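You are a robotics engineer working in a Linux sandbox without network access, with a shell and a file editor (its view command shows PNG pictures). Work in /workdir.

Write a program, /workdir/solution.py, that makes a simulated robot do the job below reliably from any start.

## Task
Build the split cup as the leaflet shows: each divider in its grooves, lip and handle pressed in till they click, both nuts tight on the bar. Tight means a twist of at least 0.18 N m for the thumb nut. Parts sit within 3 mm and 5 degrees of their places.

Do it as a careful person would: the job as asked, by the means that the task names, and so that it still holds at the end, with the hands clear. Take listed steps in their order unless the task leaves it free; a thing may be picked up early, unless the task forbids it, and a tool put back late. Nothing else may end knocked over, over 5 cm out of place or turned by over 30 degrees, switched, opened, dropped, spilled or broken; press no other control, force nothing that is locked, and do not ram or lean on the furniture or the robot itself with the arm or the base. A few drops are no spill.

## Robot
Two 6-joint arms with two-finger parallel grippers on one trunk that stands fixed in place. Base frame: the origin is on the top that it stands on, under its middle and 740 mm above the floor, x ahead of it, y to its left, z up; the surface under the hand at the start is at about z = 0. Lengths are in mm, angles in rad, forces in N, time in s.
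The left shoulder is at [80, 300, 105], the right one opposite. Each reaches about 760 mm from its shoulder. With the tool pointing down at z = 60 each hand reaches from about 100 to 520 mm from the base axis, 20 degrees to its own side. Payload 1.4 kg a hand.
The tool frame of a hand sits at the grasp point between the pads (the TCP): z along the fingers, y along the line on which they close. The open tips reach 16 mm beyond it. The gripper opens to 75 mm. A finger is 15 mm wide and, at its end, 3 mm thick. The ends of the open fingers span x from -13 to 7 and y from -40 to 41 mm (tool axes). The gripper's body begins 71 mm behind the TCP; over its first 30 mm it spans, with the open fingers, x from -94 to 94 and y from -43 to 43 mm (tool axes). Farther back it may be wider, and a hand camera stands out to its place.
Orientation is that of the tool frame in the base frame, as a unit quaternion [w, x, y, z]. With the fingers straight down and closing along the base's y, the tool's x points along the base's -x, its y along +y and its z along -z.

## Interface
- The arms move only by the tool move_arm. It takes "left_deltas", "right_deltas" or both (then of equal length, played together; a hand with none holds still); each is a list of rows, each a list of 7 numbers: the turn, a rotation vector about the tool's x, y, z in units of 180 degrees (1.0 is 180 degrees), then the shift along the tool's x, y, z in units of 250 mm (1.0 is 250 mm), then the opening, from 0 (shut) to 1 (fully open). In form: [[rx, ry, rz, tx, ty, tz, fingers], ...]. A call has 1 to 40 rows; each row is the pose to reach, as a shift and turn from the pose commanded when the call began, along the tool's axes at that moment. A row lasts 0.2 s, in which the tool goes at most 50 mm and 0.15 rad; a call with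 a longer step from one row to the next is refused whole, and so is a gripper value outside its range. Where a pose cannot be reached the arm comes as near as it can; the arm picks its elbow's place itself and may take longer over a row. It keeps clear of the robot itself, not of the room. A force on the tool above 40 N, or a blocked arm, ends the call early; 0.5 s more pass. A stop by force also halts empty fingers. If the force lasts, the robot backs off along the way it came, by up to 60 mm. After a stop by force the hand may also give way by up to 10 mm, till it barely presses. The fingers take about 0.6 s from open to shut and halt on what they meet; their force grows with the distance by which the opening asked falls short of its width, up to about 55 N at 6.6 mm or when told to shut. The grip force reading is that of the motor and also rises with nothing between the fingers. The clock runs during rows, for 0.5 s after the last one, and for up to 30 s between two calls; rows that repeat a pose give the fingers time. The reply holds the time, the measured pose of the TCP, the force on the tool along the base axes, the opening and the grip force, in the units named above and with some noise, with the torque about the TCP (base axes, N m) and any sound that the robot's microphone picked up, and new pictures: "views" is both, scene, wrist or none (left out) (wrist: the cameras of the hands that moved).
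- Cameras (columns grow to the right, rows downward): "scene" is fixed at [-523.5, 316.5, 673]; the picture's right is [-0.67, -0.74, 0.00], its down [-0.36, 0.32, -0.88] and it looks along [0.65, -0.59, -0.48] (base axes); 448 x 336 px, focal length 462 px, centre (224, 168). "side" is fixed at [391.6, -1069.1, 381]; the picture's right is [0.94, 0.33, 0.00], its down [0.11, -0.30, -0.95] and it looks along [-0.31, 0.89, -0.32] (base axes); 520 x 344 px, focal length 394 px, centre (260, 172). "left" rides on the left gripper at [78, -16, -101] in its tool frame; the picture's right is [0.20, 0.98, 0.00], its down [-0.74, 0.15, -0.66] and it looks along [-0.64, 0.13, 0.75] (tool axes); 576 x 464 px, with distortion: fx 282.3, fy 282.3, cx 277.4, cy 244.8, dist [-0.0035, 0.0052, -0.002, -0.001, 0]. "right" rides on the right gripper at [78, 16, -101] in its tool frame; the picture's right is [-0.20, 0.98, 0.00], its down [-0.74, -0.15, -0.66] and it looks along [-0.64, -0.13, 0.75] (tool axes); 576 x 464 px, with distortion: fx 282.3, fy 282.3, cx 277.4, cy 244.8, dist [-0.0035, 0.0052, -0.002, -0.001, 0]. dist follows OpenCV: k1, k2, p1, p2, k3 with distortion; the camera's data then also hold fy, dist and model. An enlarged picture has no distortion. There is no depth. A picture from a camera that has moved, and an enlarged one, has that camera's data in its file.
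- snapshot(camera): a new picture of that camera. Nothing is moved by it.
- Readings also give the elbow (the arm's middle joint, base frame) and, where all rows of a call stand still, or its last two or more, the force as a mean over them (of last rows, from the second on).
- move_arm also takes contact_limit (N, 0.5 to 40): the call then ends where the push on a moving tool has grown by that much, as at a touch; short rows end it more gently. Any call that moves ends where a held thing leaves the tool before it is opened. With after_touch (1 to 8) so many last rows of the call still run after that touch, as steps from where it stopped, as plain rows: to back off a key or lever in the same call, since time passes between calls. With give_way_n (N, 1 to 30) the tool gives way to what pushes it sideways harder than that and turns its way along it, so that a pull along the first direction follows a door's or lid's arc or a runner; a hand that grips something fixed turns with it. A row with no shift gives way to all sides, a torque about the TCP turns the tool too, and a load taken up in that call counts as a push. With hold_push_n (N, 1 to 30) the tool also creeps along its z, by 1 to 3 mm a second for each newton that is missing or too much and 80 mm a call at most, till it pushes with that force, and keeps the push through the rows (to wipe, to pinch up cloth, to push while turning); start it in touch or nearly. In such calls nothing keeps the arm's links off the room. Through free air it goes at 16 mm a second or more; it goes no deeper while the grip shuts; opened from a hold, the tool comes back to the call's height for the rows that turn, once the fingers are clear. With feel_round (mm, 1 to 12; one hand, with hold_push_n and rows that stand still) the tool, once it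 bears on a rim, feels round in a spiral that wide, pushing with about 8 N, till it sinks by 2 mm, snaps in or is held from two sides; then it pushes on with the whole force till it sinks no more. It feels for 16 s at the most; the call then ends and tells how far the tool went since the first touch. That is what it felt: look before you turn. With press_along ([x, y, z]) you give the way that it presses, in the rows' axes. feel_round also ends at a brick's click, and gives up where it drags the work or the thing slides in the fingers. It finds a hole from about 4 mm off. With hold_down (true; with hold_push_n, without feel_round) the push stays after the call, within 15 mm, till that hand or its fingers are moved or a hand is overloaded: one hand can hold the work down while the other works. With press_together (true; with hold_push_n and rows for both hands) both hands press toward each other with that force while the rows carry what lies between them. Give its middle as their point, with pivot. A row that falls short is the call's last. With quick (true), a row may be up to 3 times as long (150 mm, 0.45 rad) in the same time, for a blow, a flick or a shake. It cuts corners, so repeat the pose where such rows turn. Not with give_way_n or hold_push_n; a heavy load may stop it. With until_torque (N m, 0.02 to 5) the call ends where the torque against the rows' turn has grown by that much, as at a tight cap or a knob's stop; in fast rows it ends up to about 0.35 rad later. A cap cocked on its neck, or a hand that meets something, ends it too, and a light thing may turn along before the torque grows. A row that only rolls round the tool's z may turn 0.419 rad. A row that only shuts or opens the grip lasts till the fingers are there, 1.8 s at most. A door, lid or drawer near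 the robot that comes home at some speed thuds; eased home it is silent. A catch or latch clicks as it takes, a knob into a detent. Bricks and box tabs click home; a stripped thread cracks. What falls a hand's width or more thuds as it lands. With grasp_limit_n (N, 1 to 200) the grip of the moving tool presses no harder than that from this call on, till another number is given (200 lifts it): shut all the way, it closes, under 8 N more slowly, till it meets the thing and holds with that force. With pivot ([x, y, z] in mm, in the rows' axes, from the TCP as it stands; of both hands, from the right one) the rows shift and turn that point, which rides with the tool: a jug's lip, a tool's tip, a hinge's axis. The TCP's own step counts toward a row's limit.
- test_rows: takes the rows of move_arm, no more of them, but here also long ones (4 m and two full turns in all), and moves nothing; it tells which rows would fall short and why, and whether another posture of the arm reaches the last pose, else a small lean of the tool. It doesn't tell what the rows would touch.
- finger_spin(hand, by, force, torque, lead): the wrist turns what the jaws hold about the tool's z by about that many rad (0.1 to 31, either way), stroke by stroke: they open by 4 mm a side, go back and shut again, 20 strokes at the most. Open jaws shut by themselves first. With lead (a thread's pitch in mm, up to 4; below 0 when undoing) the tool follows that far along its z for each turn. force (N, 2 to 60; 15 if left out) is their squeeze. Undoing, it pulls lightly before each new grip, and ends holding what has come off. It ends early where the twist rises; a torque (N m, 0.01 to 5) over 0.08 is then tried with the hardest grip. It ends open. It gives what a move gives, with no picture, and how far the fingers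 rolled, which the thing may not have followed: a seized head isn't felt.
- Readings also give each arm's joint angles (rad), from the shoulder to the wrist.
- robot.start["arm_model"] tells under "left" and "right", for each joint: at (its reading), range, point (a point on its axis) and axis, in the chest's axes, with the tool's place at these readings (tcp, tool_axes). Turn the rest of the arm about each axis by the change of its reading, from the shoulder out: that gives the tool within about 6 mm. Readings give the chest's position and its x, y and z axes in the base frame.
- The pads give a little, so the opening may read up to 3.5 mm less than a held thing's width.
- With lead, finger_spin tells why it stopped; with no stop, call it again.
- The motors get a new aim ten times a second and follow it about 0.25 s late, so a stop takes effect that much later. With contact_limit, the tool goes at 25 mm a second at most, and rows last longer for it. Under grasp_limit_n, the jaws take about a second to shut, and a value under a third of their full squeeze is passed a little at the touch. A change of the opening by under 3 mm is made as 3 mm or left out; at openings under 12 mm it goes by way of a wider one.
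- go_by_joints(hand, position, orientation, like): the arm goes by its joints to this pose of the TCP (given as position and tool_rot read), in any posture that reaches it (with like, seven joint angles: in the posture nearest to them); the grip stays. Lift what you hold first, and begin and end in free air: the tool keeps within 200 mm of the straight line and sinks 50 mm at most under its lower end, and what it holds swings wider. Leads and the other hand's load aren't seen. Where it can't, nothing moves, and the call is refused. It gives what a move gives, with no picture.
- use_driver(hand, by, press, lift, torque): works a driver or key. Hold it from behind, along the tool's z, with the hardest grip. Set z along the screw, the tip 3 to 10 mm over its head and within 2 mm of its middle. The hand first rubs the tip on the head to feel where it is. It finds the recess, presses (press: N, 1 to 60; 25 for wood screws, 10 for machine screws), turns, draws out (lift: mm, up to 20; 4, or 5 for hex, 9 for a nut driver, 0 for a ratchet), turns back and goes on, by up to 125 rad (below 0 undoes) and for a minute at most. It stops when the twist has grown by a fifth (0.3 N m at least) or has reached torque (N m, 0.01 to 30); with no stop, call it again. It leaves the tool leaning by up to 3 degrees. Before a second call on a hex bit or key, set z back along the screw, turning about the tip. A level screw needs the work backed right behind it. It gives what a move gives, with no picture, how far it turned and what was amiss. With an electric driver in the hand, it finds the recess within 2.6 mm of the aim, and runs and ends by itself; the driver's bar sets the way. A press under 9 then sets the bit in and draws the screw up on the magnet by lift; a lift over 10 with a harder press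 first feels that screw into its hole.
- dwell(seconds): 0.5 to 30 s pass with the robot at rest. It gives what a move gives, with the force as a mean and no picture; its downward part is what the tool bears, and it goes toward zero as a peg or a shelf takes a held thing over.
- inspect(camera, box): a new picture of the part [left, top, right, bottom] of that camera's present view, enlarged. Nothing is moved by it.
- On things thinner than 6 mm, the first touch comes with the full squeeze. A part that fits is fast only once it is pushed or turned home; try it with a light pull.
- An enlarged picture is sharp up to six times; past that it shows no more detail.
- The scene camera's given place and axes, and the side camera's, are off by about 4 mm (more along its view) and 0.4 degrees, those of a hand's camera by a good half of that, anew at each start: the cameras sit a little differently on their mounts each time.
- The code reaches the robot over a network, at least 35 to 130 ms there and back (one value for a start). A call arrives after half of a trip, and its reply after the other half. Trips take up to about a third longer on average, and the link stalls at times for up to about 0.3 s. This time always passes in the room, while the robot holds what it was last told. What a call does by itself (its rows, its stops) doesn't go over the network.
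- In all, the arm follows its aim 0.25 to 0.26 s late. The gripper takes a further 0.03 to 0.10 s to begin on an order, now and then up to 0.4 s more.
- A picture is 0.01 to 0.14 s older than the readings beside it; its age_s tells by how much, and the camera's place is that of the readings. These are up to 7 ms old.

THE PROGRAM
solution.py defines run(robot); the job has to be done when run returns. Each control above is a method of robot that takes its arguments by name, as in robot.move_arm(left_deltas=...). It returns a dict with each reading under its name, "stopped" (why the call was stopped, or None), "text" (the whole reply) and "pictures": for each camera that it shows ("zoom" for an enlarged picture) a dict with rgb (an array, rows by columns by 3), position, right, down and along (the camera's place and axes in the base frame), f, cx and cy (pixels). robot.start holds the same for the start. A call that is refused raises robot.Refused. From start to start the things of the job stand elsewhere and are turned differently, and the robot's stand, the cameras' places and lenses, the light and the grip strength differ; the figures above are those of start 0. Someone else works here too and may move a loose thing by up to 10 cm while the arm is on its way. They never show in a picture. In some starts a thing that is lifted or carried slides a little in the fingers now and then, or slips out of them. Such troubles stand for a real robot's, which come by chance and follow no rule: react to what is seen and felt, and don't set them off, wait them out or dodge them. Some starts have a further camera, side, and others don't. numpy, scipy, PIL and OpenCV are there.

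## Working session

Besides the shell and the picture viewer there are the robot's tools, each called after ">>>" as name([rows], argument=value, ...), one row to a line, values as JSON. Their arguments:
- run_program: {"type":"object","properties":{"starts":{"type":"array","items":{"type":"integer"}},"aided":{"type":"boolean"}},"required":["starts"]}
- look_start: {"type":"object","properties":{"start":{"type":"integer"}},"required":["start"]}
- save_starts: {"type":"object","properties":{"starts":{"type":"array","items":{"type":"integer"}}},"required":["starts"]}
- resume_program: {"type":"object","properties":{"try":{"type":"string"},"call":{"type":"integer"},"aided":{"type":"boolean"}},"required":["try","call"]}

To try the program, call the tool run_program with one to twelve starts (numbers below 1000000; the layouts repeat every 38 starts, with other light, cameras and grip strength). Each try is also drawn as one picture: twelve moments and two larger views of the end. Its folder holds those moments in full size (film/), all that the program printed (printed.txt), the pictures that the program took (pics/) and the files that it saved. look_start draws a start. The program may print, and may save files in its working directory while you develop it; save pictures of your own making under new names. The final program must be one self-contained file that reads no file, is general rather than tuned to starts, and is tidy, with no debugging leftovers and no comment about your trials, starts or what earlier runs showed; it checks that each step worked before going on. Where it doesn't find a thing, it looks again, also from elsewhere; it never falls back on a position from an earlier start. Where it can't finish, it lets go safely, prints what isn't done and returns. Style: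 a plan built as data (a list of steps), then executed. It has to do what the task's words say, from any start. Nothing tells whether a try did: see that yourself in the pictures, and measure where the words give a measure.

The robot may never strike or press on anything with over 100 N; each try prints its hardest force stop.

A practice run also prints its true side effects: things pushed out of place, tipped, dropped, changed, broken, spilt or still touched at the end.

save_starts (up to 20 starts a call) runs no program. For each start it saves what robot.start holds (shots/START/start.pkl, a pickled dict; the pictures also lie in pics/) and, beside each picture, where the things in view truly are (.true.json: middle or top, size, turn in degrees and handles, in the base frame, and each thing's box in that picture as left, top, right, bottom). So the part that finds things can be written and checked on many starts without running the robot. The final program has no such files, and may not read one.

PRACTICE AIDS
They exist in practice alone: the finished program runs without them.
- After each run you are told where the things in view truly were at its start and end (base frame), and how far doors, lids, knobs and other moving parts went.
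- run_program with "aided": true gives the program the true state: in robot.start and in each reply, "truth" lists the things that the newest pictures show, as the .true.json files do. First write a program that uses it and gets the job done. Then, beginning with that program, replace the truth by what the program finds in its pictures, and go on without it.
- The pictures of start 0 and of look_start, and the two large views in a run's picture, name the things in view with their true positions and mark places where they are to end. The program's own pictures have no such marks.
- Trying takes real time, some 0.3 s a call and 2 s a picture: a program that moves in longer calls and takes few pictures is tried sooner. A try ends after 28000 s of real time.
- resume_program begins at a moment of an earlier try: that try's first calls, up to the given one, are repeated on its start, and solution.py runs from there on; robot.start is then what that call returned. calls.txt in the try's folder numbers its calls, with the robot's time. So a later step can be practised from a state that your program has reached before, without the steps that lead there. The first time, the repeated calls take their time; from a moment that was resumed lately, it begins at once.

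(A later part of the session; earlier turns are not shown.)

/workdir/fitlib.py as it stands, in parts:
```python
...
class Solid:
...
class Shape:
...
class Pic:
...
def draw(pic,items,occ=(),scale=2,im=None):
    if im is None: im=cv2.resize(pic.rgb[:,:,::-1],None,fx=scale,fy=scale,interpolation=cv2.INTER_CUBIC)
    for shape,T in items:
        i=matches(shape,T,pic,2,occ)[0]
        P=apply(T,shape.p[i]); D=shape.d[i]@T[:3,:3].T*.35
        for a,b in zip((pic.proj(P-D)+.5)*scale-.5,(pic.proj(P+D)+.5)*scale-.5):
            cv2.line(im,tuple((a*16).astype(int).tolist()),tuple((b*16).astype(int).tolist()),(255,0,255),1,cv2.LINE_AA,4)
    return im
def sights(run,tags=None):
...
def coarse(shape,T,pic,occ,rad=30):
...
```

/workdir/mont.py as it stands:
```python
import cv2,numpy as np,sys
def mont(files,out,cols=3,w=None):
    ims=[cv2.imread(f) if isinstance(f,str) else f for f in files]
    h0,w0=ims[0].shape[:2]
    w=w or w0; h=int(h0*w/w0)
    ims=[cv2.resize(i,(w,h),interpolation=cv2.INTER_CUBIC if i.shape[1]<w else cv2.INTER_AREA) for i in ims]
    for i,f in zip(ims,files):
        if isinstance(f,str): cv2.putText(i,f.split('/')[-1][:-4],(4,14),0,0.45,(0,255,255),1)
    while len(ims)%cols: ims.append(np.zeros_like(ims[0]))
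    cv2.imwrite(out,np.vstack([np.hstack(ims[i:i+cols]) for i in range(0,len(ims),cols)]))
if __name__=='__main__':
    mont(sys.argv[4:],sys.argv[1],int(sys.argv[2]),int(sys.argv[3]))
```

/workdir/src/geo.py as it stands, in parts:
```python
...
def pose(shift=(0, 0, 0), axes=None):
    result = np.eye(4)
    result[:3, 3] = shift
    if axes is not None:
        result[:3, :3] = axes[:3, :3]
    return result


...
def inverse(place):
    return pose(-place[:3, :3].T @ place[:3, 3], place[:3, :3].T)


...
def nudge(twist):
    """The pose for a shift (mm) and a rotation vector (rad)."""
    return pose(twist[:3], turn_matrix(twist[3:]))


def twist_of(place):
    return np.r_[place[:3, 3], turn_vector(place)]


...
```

View /workdir/pics/a.png

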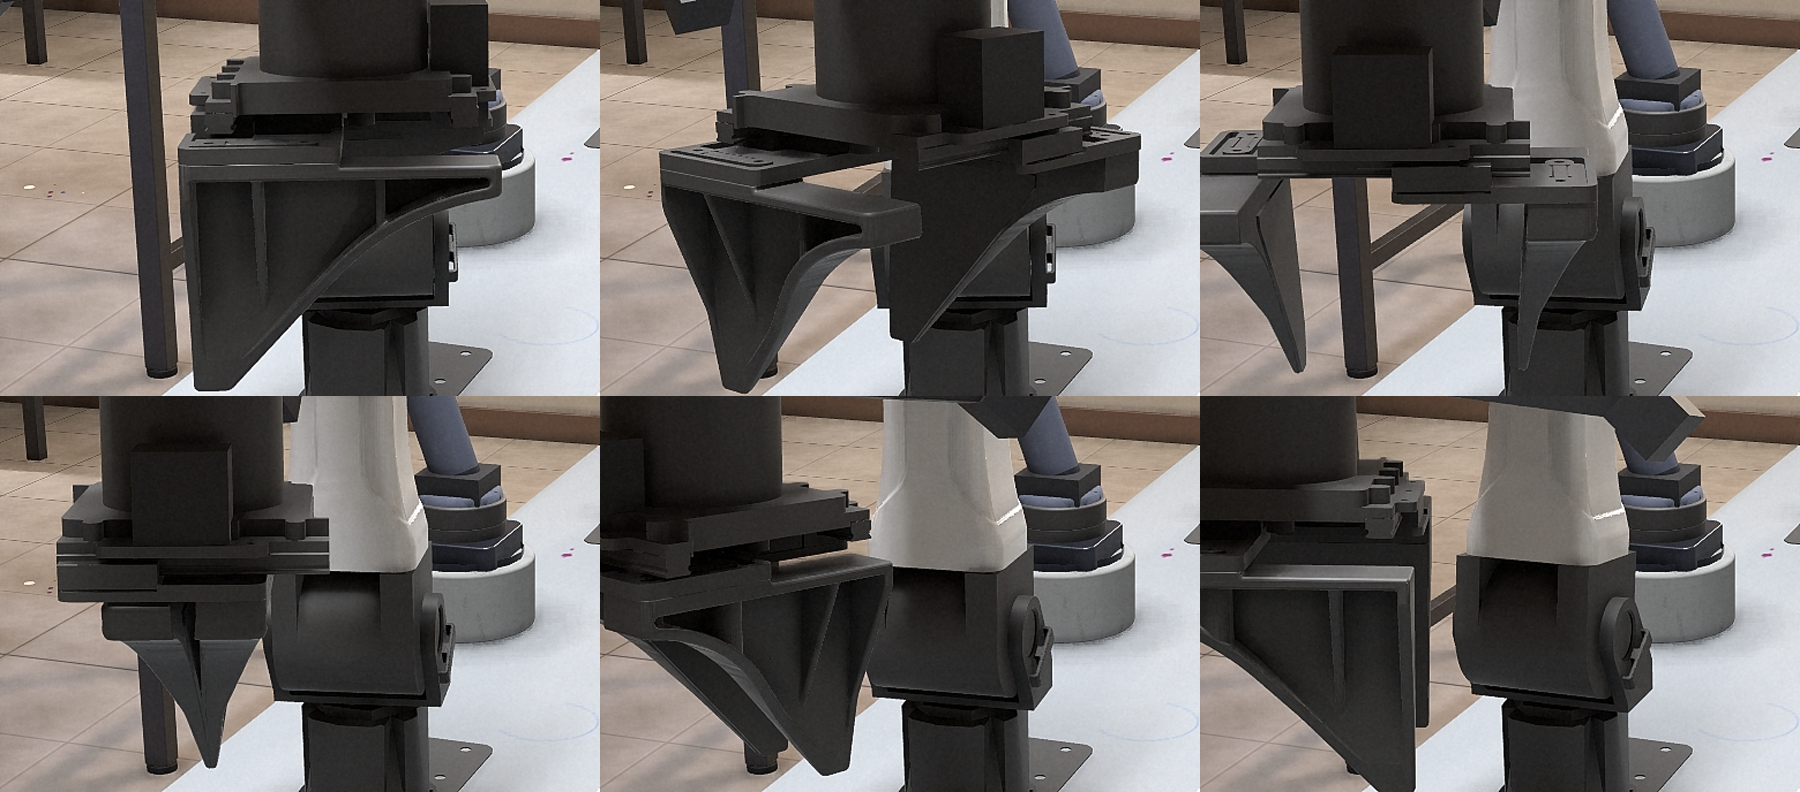

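View /workdir/pics/b.png

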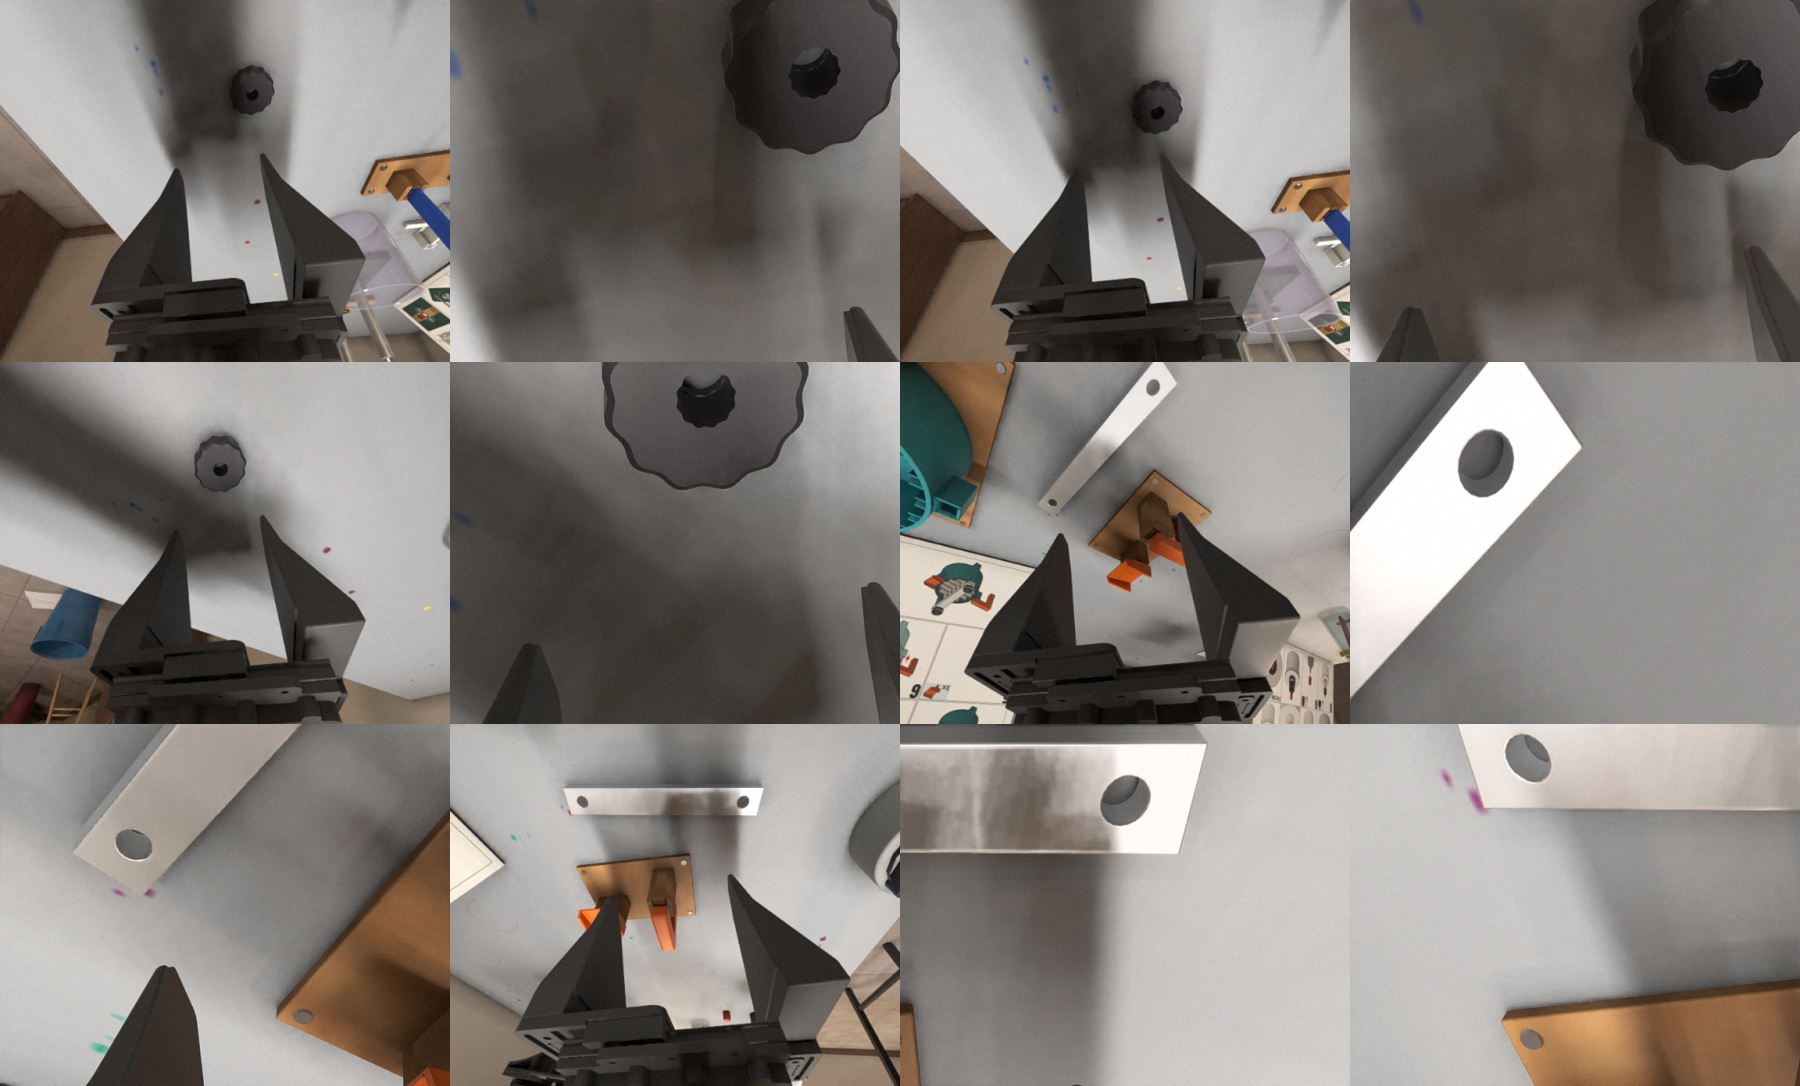

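```bash
cd /workdir; cat > m_fing.py <<'E'
from fitlib import *
from mont import mont
import glob
par=dict(z0=16,f0=5,b0=-7,t0=2,z1=-5,f1=6,b1=-27,t1=6,z2=-50,f2=7,b2=-70,t2=24,i0=0,i1=0,i2=1.5)
def make(p,op):
    S=[]
    for s in (1,-1):
        v=np.array([[x,s*(op/2+y),p[f'z{k}']] for k in range(3) for x in (p[f'f{k}'],p[f'b{k}']) for y in (p[f'i{k}'],p[f't{k}'])])
        S+=[Solid(v[:8],smooth=True),Solid(v[4:],smooth=True)]
    return S
G={}
for st,run in [(3,'006_start3'),(0,'007_start0')]:
    G[st]=[(s['r']['right_opening'],p) for s in sights(run,['fing']) for p in s['pics']]
M0=[]
for f in sorted(glob.glob('shots/*/start.pkl')):
    d=pickle.load(open(f,'rb')); q=d['right_tool_rot']; tool=pose(d['right_position'],Rotation.from_quat(q[1:]+q[:1]).as_matrix()); p=Pic(d['pictures']['right'])
    G.setdefault(int(f.split('/')[1]),[]).append((d['right_opening'],p)); M0.append(twist_of(inverse(tool)@p.place))
M0=nudge(np.mean(M0,0)); print(M0)
if __name__=='__main__':
  ims=[]
  for st in (0,3):
    sh=Shape(make(par,75),1); T=coarse(sh,inverse(M0),G[st][-1][1],(),12)
    for op,p in G[st][:8]:
        ims.append(draw(p,[(Shape(make(par,op),1),T)]))
  mont([ims[i] for i in (0,1,5,8,11,15)],'pics/a.png',3,640)
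E
python3 m_fing.py
```

```text
[[ -0.2   -0.74  -0.64  76.47]
 [  0.98  -0.15  -0.13  15.91]
 [  0.    -0.66   0.75 -99.84]
 [  0.     0.     0.     1.  ]]
```

View /workdir/pics/a.png

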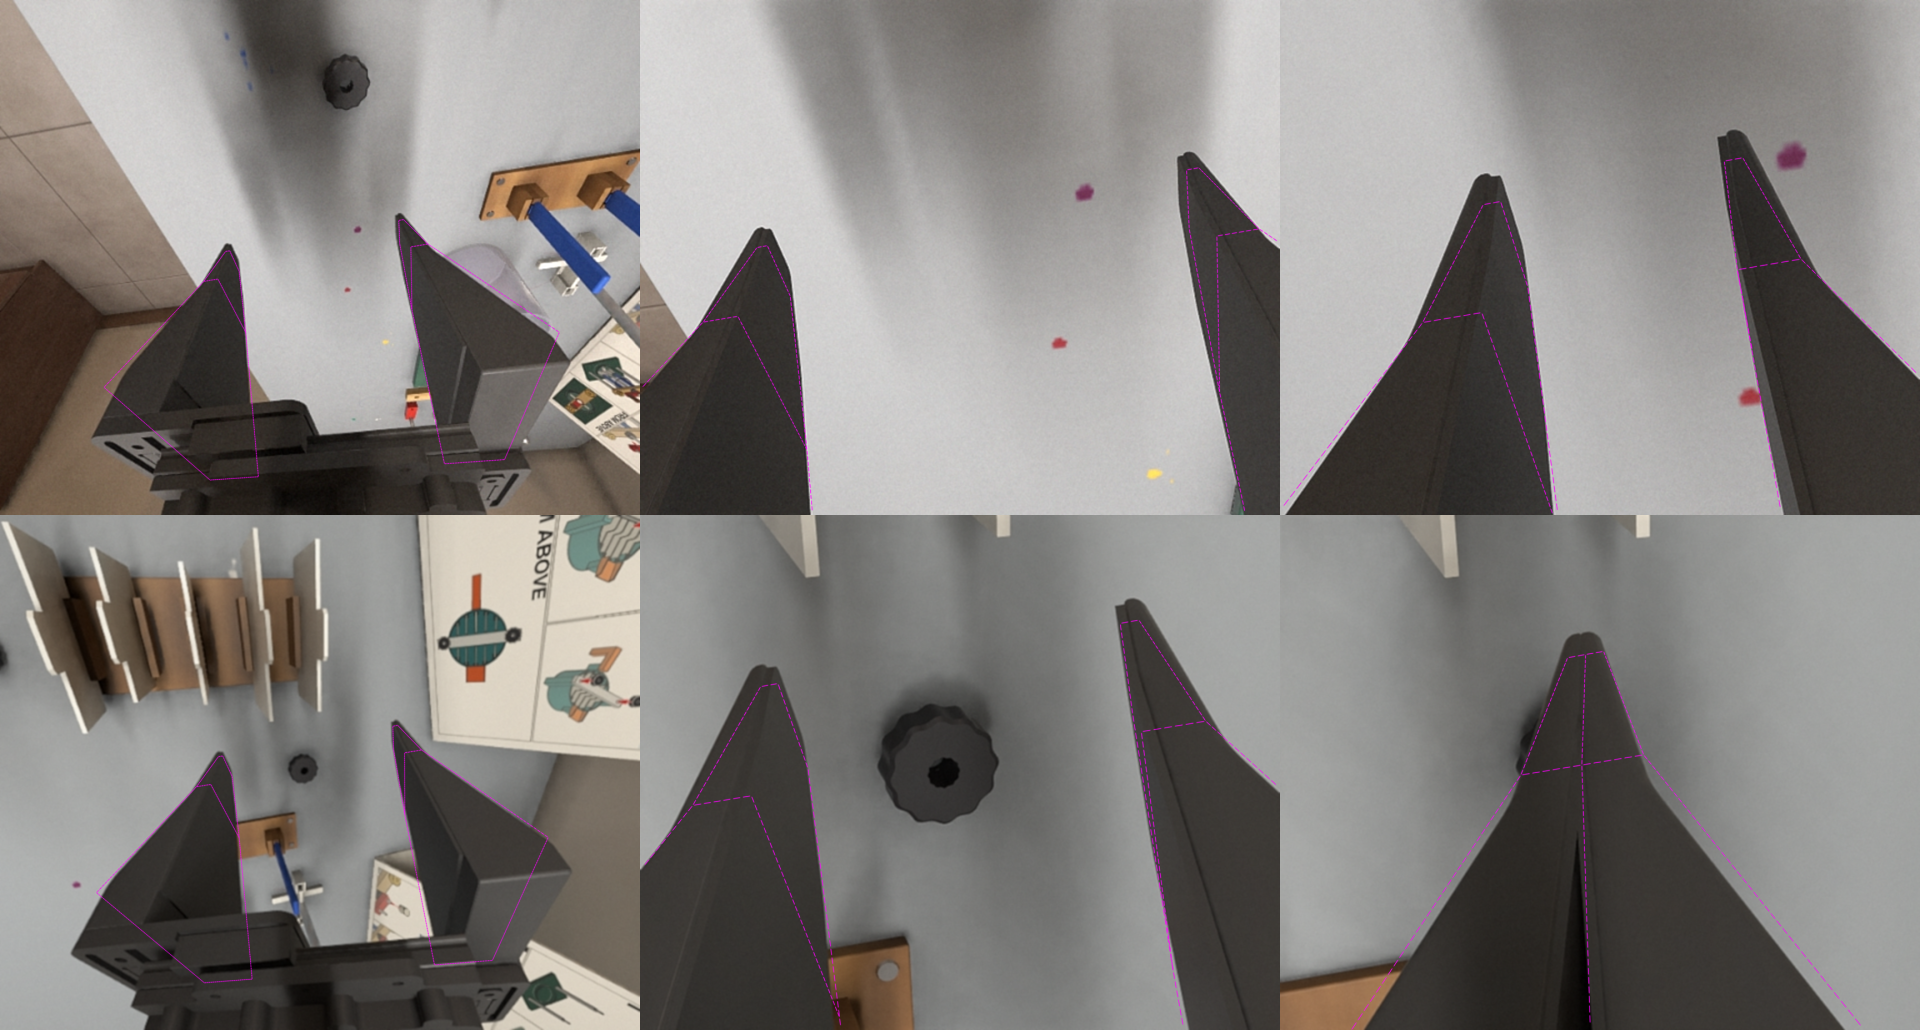

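```bash
cd /workdir && ls -la && cat kin.py base0.py src/geo.py && ls runs
```

```text
total 112
drwxr-xr-x  7 agent agent  4096 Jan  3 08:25 .
drwxr-xr-x 22 root  root   4096 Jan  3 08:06 ..
-rw-r--r--  1 agent agent  4202 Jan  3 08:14 base0.py
-rw-r--r--  1 agent agent  2752 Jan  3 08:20 cup.pkl
-rw-r--r--  1 agent agent  2260 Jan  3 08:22 errm.py
-rw-r--r--  1 agent agent 10489 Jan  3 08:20 fitlib.py
-rw-r--r--  1 agent agent  1832 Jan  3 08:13 kin.py
-rw-r--r--  1 agent agent  2001 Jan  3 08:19 m_cup.py
-rw-r--r--  1 agent agent  1195 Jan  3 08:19 m_cup2.py
-rw-r--r--  1 agent agent  1191 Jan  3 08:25 m_fing.py
-rw-r--r--  1 agent agent  1100 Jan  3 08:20 m_rack.py
-rw-r--r--  1 agent agent  1358 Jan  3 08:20 m_stand.py
-rw-r--r--  1 agent agent   507 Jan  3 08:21 m_stand2.py
-rw-r--r--  1 agent agent   665 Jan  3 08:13 mont.py
drwxr-xr-x  2 agent agent  4096 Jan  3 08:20 pics
-rw-r--r--  1 agent agent  1662 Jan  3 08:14 plan_views.py
-rw-r--r--  1 agent agent  1881 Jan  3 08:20 rack.pkl
drwxr-xr-x  7 agent agent  4096 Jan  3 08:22 runs
drwxr-xr-x 39 agent agent  4096 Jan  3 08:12 shots
-rw-r--r--  1 agent agent  5146 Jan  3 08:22 solution.py
drwxr-xr-x  2 agent agent  4096 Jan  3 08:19 src
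-rw-r--r--  1 agent agent  2001 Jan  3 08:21 stand.pkl
drwxr-xr-x  3 agent agent  4096 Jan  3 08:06 start0
-rw-r--r--  1 agent agent  2050 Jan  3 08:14 views.pkl
import numpy as np,pickle
from scipy.spatial.transform import Rotation as Rot
from scipy.optimize import least_squares
def rv(v): return Rot.from_rotvec(v).as_matrix()
class Kin:
    def __init__(s,start,hand='right'):
        m=start['arm_model'][hand]
        s.at=np.array(m['at']); s.rng=np.array(m['range']); s.pt=np.array(m['point'])+[0,0,105]; s.ax=np.array(m['axis'])
        s.tcp=np.array(m['tcp'])+[0,0,105]; s.R=np.array(m['tool_axes']).T
    def fk(s,q):
        R=np.eye(3);t=np.zeros(3)
        for i in range(7):
            if i==2: continue
            a=s.ax[i]/np.linalg.norm(s.ax[i])
            Ri=rv(a*(q[i]-s.at[i])); ti=s.pt[i]-Ri@s.pt[i]
            t=R@ti+t; R=R@Ri
        return R@s.tcp+t,R@s.R
    def ik(s,p,R,q0=None):
        idx=[0,1,3,4,5,6]
        def f(x):
            q=np.zeros(7);q[idx]=x
            pp,RR=s.fk(q)
            return np.r_[pp-p,200*Rot.from_matrix(RR@R.T).as_rotvec()]
        if q0 is None:
            q0=np.array([np.arctan2(p[1]+300,p[0]-60),.2,0,1.6,1.3,1.57,0])
        r=least_squares(f,q0[idx],bounds=(s.rng[idx,0],s.rng[idx,1]))
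        q=np.zeros(7);q[idx]=r.x
        return q,np.linalg.norm(r.fun)
def down(yaw):
    return rv([0,0,np.radians(yaw)])@np.diag([-1,1,-1.])
if __name__=='__main__':
    k=Kin(pickle.load(open('shots/0/start.pkl','rb')))
    np.set_printoptions(precision=2,suppress=True)
    for r in [120,150,180,220,260,300,350,400,450,500,550]:
        out=[]
        for z in [10,60,100,140,160,180,200,220,240,280]:
            q,e=k.ik(np.array([60+r,-300,z]),down(0))
            out.append(f'{z}:{q[4]:.2f}' +('*' if e>.5 else ' '))
        print(r,*out, q)
    for yaw in [-120,-90,0,90,120,180]:
        for p in [[295,-200,150],[216,-425,100],[374,-425,100],[231,50,60],[301,48,60]]:
            print(yaw,p,*k.ik(np.array(p),down(yaw)))
import numpy as np, pickle, cv2
from scipy.spatial.transform import Rotation as Rot
def rv(v): return Rot.from_rotvec(v).as_matrix()
def down(yaw,pitch=0):
    return rv([0,0,np.radians(yaw)])@rv([0,np.radians(pitch),0])@np.diag([-1,1,-1.])
def quat2R(q): return Rot.from_quat([q[1],q[2],q[3],q[0]]).as_matrix()
def R2quat(R):
    q=Rot.from_matrix(R).as_quat(); return [q[3],q[0],q[1],q[2]]
np.set_printoptions(precision=2,suppress=True,linewidth=200)

from scipy.spatial.transform import Rotation as Rot
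from scipy.optimize import least_squares
def rv(v): return Rot.from_rotvec(v).as_matrix()
class Kin:
    def __init__(s,start,hand='right'):
        m=start['arm_model'][hand]
        s.at=np.array(m['at']); s.rng=np.array(m['range']); s.pt=np.array(m['point'])+[0,0,105]; s.ax=np.array(m['axis'])
        s.tcp=np.array(m['tcp'])+[0,0,105]; s.R=np.array(m['tool_axes']).T
    def fk(s,q):
        R=np.eye(3);t=np.zeros(3)
        for i in range(7):
            if i==2: continue
            a=s.ax[i]/np.linalg.norm(s.ax[i])
            Ri=rv(a*(q[i]-s.at[i])); ti=s.pt[i]-Ri@s.pt[i]
            t=R@ti+t; R=R@Ri
        return R@s.tcp+t,R@s.R
    def ik(s,p,R,q0=None):
        idx=[0,1,3,4,5,6]
        def f(x):
            q=np.zeros(7);q[idx]=x
            pp,RR=s.fk(q)
            return np.r_[pp-p,200*Rot.from_matrix(RR@R.T).as_rotvec()]
        if q0 is None:
            q0=np.array([np.arctan2(p[1]+300,p[0]-60),.2,0,1.6,1.3,1.57,0])
        r=least_squares(f,q0[idx],bounds=(s.rng[idx,0],s.rng[idx,1]))
        q=np.zeros(7);q[idx]=r.x
        return q,np.linalg.norm(r.fun)

LOG=[]
class Arm:
    def __init__(s,robot):
        s.robot=robot; s.last=robot.start; s.p,s.R=s.meas(); s.g=1.0; s.k=Kin(robot.start)
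    def meas(s):
        return np.array(s.last['right_position']),quat2R(s.last['right_tool_rot'])
    def note(s,r,tag=''):
        s.last=r; p,R=s.meas()
        print(tag,'t',r['time'],'cmd',s.p,'err',p-s.p,'rot',np.degrees(Rot.from_matrix(R@s.R.T).as_rotvec()),'F',r['right_wrist_force'],'T',r['right_torque'],'o',r['right_opening'],r['right_grip_force'],'q',r['right_joint angles'],r['stopped'])
        LOG.append(('move',tag,s.p.copy(),s.R.copy(),r))
    def joints(s,p,R):
        r=s.robot.go_by_joints(hand='right',position=[float(x) for x in p],orientation=[float(x) for x in R2quat(R)])
        s.p,s.R=np.array(p,float),R; s.note(r,'J'); return r
    def go(s,p,R=None,g=None,step=30,hold=0,**kw):
        R=s.R if R is None else R; s.g=s.g if g is None else g
        d=s.R.T@(np.array(p)-s.p); w=Rot.from_matrix(s.R.T@R).as_rotvec()
        n=int(min(40-hold,max(1,np.ceil(np.linalg.norm(d)/step),np.ceil(np.linalg.norm(w)/0.13))))
        rows=[[*(w*k/n/np.pi),*(d*k/n/250),s.g] for k in list(range(1,n+1))+[n]*hold]
        r=s.robot.move_arm(right_deltas=[[float(x) for x in a] for a in rows],**kw)
        s.p,s.R=np.array(p,float),R; s.note(r,'M'); return r
    def goq(s,q):
        q=np.array(q); q0,e=s.k.ik(s.p,s.R,np.clip(s.last['right_joint angles'],s.k.rng[:,0]+1e-3,s.k.rng[:,1]-1e-3))
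        n=max(2,int(np.ceil(np.abs(q-q0).sum()/0.13)))
        path=[s.k.fk(q0+(q-q0)*i/n) for i in range(1,n+1)]
        for j in range(0,n,20):
            rows=[[*(Rot.from_matrix(s.R.T@R).as_rotvec()/np.pi),*(s.R.T@(p-s.p)/250),s.g] for p,R in path[j:j+20]]
            r=s.robot.move_arm(right_deltas=[[float(x) for x in a] for a in rows])
            s.p,s.R=path[j:j+20][-1]; s.R=Rot.from_matrix(s.R).as_matrix()
        s.note(r,'Q'); return r
    def snap(s,tag,cam='right'):
        r=s.robot.snapshot(camera=cam); LOG.append(('pic',tag,r['pictures'][cam],s.last,r.get('truth'))); return r['pictures'][cam]
    def zoom(s,tag,pic,X,z,cam='right'):
        v=np.array(X)-pic['position']; d=v@pic['along']
        u=pic['cx']+pic['f']*(v@pic['right'])/d; w=pic['cy']+pic['f']*(v@pic['down'])/d
        H,W=pic['rgb'].shape[:2]
        a,b=W/z/2,H/z/2
        u=np.clip(u,a,W-a); w=np.clip(w,b,H-b)
        r=s.robot.inspect(camera=cam,box=[float(u-a),float(w-b),float(u+a),float(w+b)])
        LOG.append(('pic',tag,r['pictures']['zoom'],s.last,r.get('truth'))); return r['pictures']['zoom']
def dump():
    pickle.dump(LOG,open('log.pkl','wb'))
import cv2
import numpy as np
from scipy.optimize import least_squares
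from scipy.spatial import ConvexHull
from scipy.spatial.transform import Rotation


# ---------------------------------------------------------------- poses (4 x 4, mm)

def turn_matrix(vector):
    return cv2.Rodrigues(np.asarray(vector, float))[0]


def turn_vector(matrix):
    return Rotation.from_matrix(matrix[:3, :3]).as_rotvec()


def pose(shift=(0, 0, 0), axes=None):
    result = np.eye(4)
    result[:3, 3] = shift
    if axes is not None:
        result[:3, :3] = axes[:3, :3]
    return result


def shifted(x=0.0, y=0.0, z=0.0):
    return pose((x, y, z))


def turned(x=0.0, y=0.0, z=0.0):
    """A turn about the origin, as a rotation vector in degrees."""
    return pose(axes=turn_matrix(np.radians([x, y, z])))


def inverse(place):
    return pose(-place[:3, :3].T @ place[:3, 3], place[:3, :3].T)


def apply(place, points):
    return np.asarray(points, float) @ place[:3, :3].T + place[:3, 3]


def nudge(twist):
    """The pose for a shift (mm) and a rotation vector (rad)."""
    return pose(twist[:3], turn_matrix(twist[3:]))


def twist_of(place):
    return np.r_[place[:3, 3], turn_vector(place)]


def unit(vector):
    vector = np.asarray(vector, float)
    return vector / (np.linalg.norm(vector, axis=-1, keepdims=True) + 1e-12)
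002_start1
004_start5
005_start3
006_start3
007_start0
```

```bash
cd /workdir && cat fitlib.py
```

```text
import sys; sys.path.insert(0,'/workdir/src')
from geo import *
import pickle
np.set_printoptions(precision=2,suppress=True,linewidth=200)
def box(x0,x1,y0,y1,z0,z1): return np.array([[x,y,z] for x in (x0,x1) for y in (y0,y1) for z in (z0,z1)],float)
def lathe(prof,x=0,y=0,n=24):
    a=np.arange(n)*2*np.pi/n
    return np.vstack([np.c_[x+r*np.cos(a),y+r*np.sin(a),np.full(n,z)] for r,z in prof])
def prism(outline,x0,x1): return np.array([[x,y,z] for x in (x0,x1) for y,z in outline],float)
def rbox(x0,x1,y0,y1,z0,z1,r):
    c=box(x0+r,x1-r,y0+r,y1-r,z0+r,z1-r); s=np.sign(c-c.mean(0)); t=np.tan(np.pi/8)*0.85
    return np.vstack([c+s*r*np.array(d) for d in ((1,t,t),(t,1,t),(t,t,1))])
class Solid:
    def __init__(s,v,drawn=True,hides=True,smooth=False):
        s.v=np.asarray(v,float); s.drawn=drawn; s.hides=hides; s.smooth=smooth
class Shape:
    def __init__(s,solids,spacing=2.0):
        s.solids=solids; s.planes=[]; rows=[]; off=0; own=[]
        for k,so in enumerate(solids):
            h=ConvexHull(so.v); eq=h.equations
            if so.hides:
                s.planes.append((k,eq[np.unique(eq.round(4),axis=0,return_index=True)[1]],so.v.mean(0),np.linalg.norm(so.v-so.v.mean(0),axis=1).max()))
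            if so.drawn:
                for i,(tri,nb) in enumerate(zip(h.simplices,h.neighbors)):
                    for c,j in enumerate(nb):
                        if j>i and eq[i,:3]@eq[j,:3]<0.9999:
                            a,b=np.delete(tri,c); L=np.linalg.norm(so.v[a]-so.v[b])
                            n=int(round(L/spacing+.2))
                            for t in (np.arange(n)+.5)/max(n,1):
                                rows.append((off+a,off+b,t,k,*eq[i,:3],*eq[j,:3],so.smooth))
            off+=len(so.v)
        r=np.array(rows).reshape(-1,11); s.ia=r[:,0].astype(int); s.ib=r[:,1].astype(int); s.t=r[:,2:3]; s.own=r[:,3].astype(int); s.n1=r[:,4:7]; s.n2=r[:,7:10]
        s.sharp=((s.n1*s.n2).sum(1)<0.8)&(r[:,10]==0)
        V=np.vstack([so.v for so in solids]); s.p=s.at(V); s.d=unit(V[s.ib]-V[s.ia])
    def at(s,V): return V[s.ia]*(1-s.t)+V[s.ib]*s.t
    def hidden(s,eye,P,margin=-0.03):
        out=np.zeros(len(P),bool); ray=P-eye; u=unit(ray)
        for k,eq,c,rad in s.planes:
            near=np.flatnonzero((np.linalg.norm(np.cross(u,c-eye),axis=1)<rad+max(margin,0)*2)&~out)
            if not len(near): continue
            a=eq[:,:3]@eye+eq[:,3]-margin; b=ray[near]@eq[:,:3].T; b[np.abs(b)<1e-9]=1e-9
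            t=-a/b
            out[near]=np.maximum(np.where(b<0,t,0).max(1),0)<np.minimum(np.where(b>0,t,1).min(1),1)
        return out
    def seen(s,eye):
        v=eye-s.p; a=(v*s.n1).sum(1); b=(v*s.n2).sum(1)
        i=np.flatnonzero((a*b<0)|((a>0)&s.sharp))
        return i[~s.hidden(eye,s.p[i])]
class Pic:
    def __init__(s,d):
        s.rgb=d['rgb']; s.f=np.array([d['f'],d.get('fy',d['f'])]); s.c=np.array([d['cx'],d['cy']])-PIX; s.dist=d.get('dist')
        u,_,vt=np.linalg.svd(np.c_[d['right'],d['down'],d['along']])
        s.place=pose(d['position'],u@vt); s.h,s.w=s.rgb.shape[:2]
        s.im=cv2.GaussianBlur(np.sqrt(s.rgb.astype(np.float32)+10)*20,(0,0),0.7)
    def proj(s,P):
        x=P[...,:2]/np.maximum(P[...,2:],1)
        if s.dist is not None:
            k1,k2,p1,p2,k3=s.dist; r=np.minimum((x*x).sum(-1),2.5); a,b=x[...,0],x[...,1]
            x=x*(1+k1*r+k2*r*r+k3*r**3)[...,None]+np.stack([2*p1*a*b+p2*(r+2*a*a),p1*(r+2*b*b)+2*p2*a*b],-1)
        return x*s.f+s.c
    def ray(s,uv):
        x=(np.array(uv,float)-s.c)/s.f; P=np.r_[x,1]*100
        for _ in range(5): P[:2]+=(np.array(uv)-s.proj(P))/s.f*100
        return unit(P)
PIX=0.5
def search(pic,uv,nrm,sig,gmin=2.5):
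    L=int(np.ceil(2.5*sig))+2; o=np.arange(-L,L+1.); tan=np.c_[-nrm[:,1],nrm[:,0]]
    prof=0
    for t in (-1.5,0,1.5):
        g=(uv+t*tan)[:,None]+o[None,:,None]*nrm[:,None]
        prof=prof+cv2.remap(pic.im,g[...,0].astype(np.float32),g[...,1].astype(np.float32),cv2.INTER_LINEAR,borderMode=cv2.BORDER_REPLICATE)/3
    g=np.linalg.norm(prof[:,2:]-prof[:,:-2],axis=2)/2; o=o[1:-1]
    m=g[:,1:-1]; pk=(m>=g[:,:-2])&(m>g[:,2:])&(m>gmin); o=o[1:-1]
    sc=pk*np.sqrt(m)*np.exp(-o**2/2/sig**2); j=sc.argmax(1); i=np.arange(len(j))
    a,b,c=g[i,j],g[i,j+1],g[i,j+2]
    return o[j]+np.clip(.5*(a-c)/np.minimum(a-2*b+c,-1e-6),-.5,.5),np.where(sc[i,j]>0,b,0)
def finger(sign,op):
    v=np.array([[x,y,z] for z,xs,ys in [(16,(-4,4),(0,3)),(-12,(-10,10),(0,8)),(-71,(-28,28),(0,32))] for x in xs for y in ys],float)
    v[:,1]=sign*(v[:,1]+op/2); return [v[:8],v[4:]]
def hand(op): return Shape([Solid(v) for v in finger(1,op)+finger(-1,op)+[box(-40,40,-60,60,-110,-68)]])
def matches(shape,T,pic,sig,occ=()):
    """T: object in camera"""
    i=shape.seen(inverse(T)[:3,3]); P=apply(T,shape.p[i])
    uv=pic.proj(P); ok=(P[:,2]>20)&(uv>3).all(1)&(uv<[pic.w-4,pic.h-4]).all(1)
    for sh,To,mg in occ:
        Ti=inverse(To); ok[ok]&=~sh.hidden(Ti[:3,3],apply(Ti,P[ok]),mg)
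    i,P,uv=i[ok],P[ok],uv[ok]
    if not len(i): return i,uv,uv,np.zeros(0)
    t=unit(pic.proj(P+.1*shape.d[i]@T[:3,:3].T)-uv); n=np.c_[-t[:,1],t[:,0]]
    d,g=search(pic,uv,n,sig)
    return i,uv+d[:,None]*n,n,g
def fit(shape,T,pics,sigs,occ=(),prior=(30,.2)):
    T0=T.copy()
    for sig in sigs:
        M=[(pic,*matches(shape,T,pic,max(1.2,sig*pic.f[0]/np.linalg.norm(apply(T,shape.p.mean(0)))),occ)) for pic in pics]
        for it in range(4):
            H=np.diag([1/prior[0]**2]*3+[1/prior[1]**2]*3); b=H@twist_of(inverse(T)@T0); R=[]
            for pic,i,uv,n,g in M:
                k=g>0; i,uv,n=i[k],uv[k],n[k]; P=apply(T,shape.p[i])
                r=((uv-pic.proj(P))*n).sum(1)*P[:,2]/pic.f[0]
                m=np.c_[n,-(n*P[:,:2]).sum(1)/P[:,2]]@T[:3,:3]
                J=np.c_[m,np.cross(shape.p[i],m)]; s=np.maximum(sig*.5,.4*P[:,2]/pic.f[0]); w=1/(1+(r/s)**2)**2/s**2*.1
                H+=J.T@(J*w[:,None]); b+=J.T@(w*r); R.append(r)
            T=T@nudge(np.linalg.solve(H,b))
    R=np.concatenate(R)
    return T,(np.abs(R)<.5).sum()/max(1,sum(len(m[1]) for m in M)),np.median(np.abs(R))
def draw(pic,items,occ=(),scale=2,im=None):
    if im is None: im=cv2.resize(pic.rgb[:,:,::-1],None,fx=scale,fy=scale,interpolation=cv2.INTER_CUBIC)
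    for shape,T in items:
        i=matches(shape,T,pic,2,occ)[0]
        P=apply(T,shape.p[i]); D=shape.d[i]@T[:3,:3].T*.35
        for a,b in zip((pic.proj(P-D)+.5)*scale-.5,(pic.proj(P+D)+.5)*scale-.5):
            cv2.line(im,tuple((a*16).astype(int).tolist()),tuple((b*16).astype(int).tolist()),(255,0,255),1,cv2.LINE_AA,4)
    return im
def sights(run,tags=None):
    L=pickle.load(open(f'/workdir/runs/{run}/log.pkl','rb')); out=[]
    for e in L:
        if e[0]=='pic' and (tags is None or e[1] in tags):
            if not out or out[-1]['r'] is not e[3] or np.linalg.norm(out[-1]['pics'][0].place[:3,3]-e[2]['position'])>5: out.append(dict(r=e[3],pics=[],tag=e[1],truth=e[4]))
            out[-1]['pics'].append(Pic(e[2]))
    for s in out:
        q=s['r']['right_tool_rot']; s['tool']=pose(s['r']['right_position'],Rotation.from_quat(q[1:]+q[:1]).as_matrix())
        s['cam']=s['pics'][0].place; s['occ']=[(hand(s['r']['right_opening']),inverse(s['cam'])@s['tool'],4)]
    return out
def bundle(make,par,free,S,sigs,key='T',verbose=True,spacing=1.5):
    """joint fit of parameters and the poses s[key]"""
    for sig in sigs:
        shape=Shape(make(par),spacing); V0=np.vstack([so.v for so in shape.solids]); dP=[]
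        for k in free:
            q=dict(par); q[k]+=.01; dP.append((shape.at(np.vstack([so.v for so in make(q)]))-shape.p)/.01)
        dP=np.stack(dP,2); nf=len(free); N=nf+6*len(S); x=np.zeros(nf)
        M=[[(pic,*matches(shape,s[key],pic,max(1.2,sig*pic.f[0]/np.linalg.norm(apply(s[key],shape.p.mean(0)))),s['occ'])) for pic in s['pics']] for s in S]
        for it in range(4):
            H=np.eye(N)*1e-3; H[:nf,:nf]+=np.eye(nf)*.5; b=np.zeros(N); R=[]; p=shape.p+dP@x
            for si,s in enumerate(S):
                T=s[key]; ix=np.r_[:nf,nf+6*si:nf+6*si+6]
                for pic,i,uv,n,g in M[si]:
                    k=g>0; i,uv,n=i[k],uv[k],n[k]; P=apply(T,p[i])
                    r=((uv-pic.proj(P))*n).sum(1)*P[:,2]/pic.f[0]
                    m=np.c_[n,-(n*P[:,:2]).sum(1)/P[:,2]]@T[:3,:3]
                    J=np.c_[np.einsum('ij,ijk->ik',m,dP[i]),m,np.cross(p[i],m)]; sc=np.maximum(sig*.6,.5*P[:,2]/pic.f[0]); w=1/(1+(r/sc)**2)**1.5/sc**2*np.minimum(g[k]/8,1)
                    H[np.ix_(ix,ix)]+=J.T@(J*w[:,None]); b[ix]+=J.T@(w*r); R.append(r)
            d=np.linalg.solve(H,b); x+=d[:nf]
            for si,s in enumerate(S): s[key]=s[key]@nudge(d[nf+6*si:nf+6*si+6])
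        for k,v in zip(free,x): par[k]+=v
    if verbose: print('med',np.median(np.abs(np.concatenate(R))).round(3),{k:round(float(par[k]),2) for k in free})
    return Shape(make(par),spacing)
def coarse(shape,T,pic,occ,rad=30):
    i,_,n,_=matches(shape,T,pic,1,occ); uv=pic.proj(apply(T,shape.p[i]))
    im=cv2.GaussianBlur(pic.im,(0,0),1.0); gx=cv2.Sobel(im,-1,1,0)/8; gy=cv2.Sobel(im,-1,0,1)/8
    ang=np.round(np.arctan2(n[:,1],n[:,0])/np.pi*8).astype(int)%8; sc=0
    for k in range(8):
        a=k*np.pi/8; g=np.linalg.norm(gx*np.cos(a)+gy*np.sin(a),axis=2)-np.linalg.norm(gy*np.cos(a)-gx*np.sin(a),axis=2)
        g=cv2.GaussianBlur(cv2.dilate(np.clip(g/8,0,1).astype(np.float32),np.ones((3,3))),(0,0),1.5); g=np.pad(g,rad)
        for u,v in uv[ang==k].round().astype(int): sc=sc+g[v:v+2*rad+1,u:u+2*rad+1]
    dv,du=np.array(np.unravel_index(sc.argmax(),sc.shape))-rad; c=uv.mean(0)
    return pose(axes=turn_matrix(np.cross(pic.ray(c),pic.ray(c+[du,dv]))))@T
rng=np.random.default_rng(0)
def multi(s,sh,W,n=8,z=40,err=None,sigs=[4,3,2,1.5,1]):
    best=None
    if err is None: err=pose(s['tool'][:3,3]+[-3,4,6])@turned(3,-2,-1.4)@pose(-s['tool'][:3,3])
    for k in range(n):
        T=s.get('T') if k==0 and 'T' in s else coarse(sh,shifted(0,0,rng.normal()*4)@inverse(err@s['cam'])@W@shifted(z=z)@turned(*rng.normal(size=3)*1.2)@shifted(z=-z),s['pics'][0],s['occ'],20)
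        r=fit(sh,T,s['pics'][:1],sigs,s['occ'])
        if best is None or r[1]>best[1]: best=r
    s['T']=best[0]; return best[1]
def report(S,sh,W):
    ims=[]
    for s in S:
        T=s['T']; E=inverse(s['tool'])@W@inverse(T)@inverse(s['cam'])@s['tool']
        print(np.array(fit(sh,T,s['pics'],[.5],s['occ'])[1:]), s['tool'][:3,:3]@E[:3,3],s['tool'][:3,:3]@np.degrees(turn_vector(E)))
        ims+=[draw(p,[(sh,T)],s['occ']) for p in s['pics']]
    return ims
```

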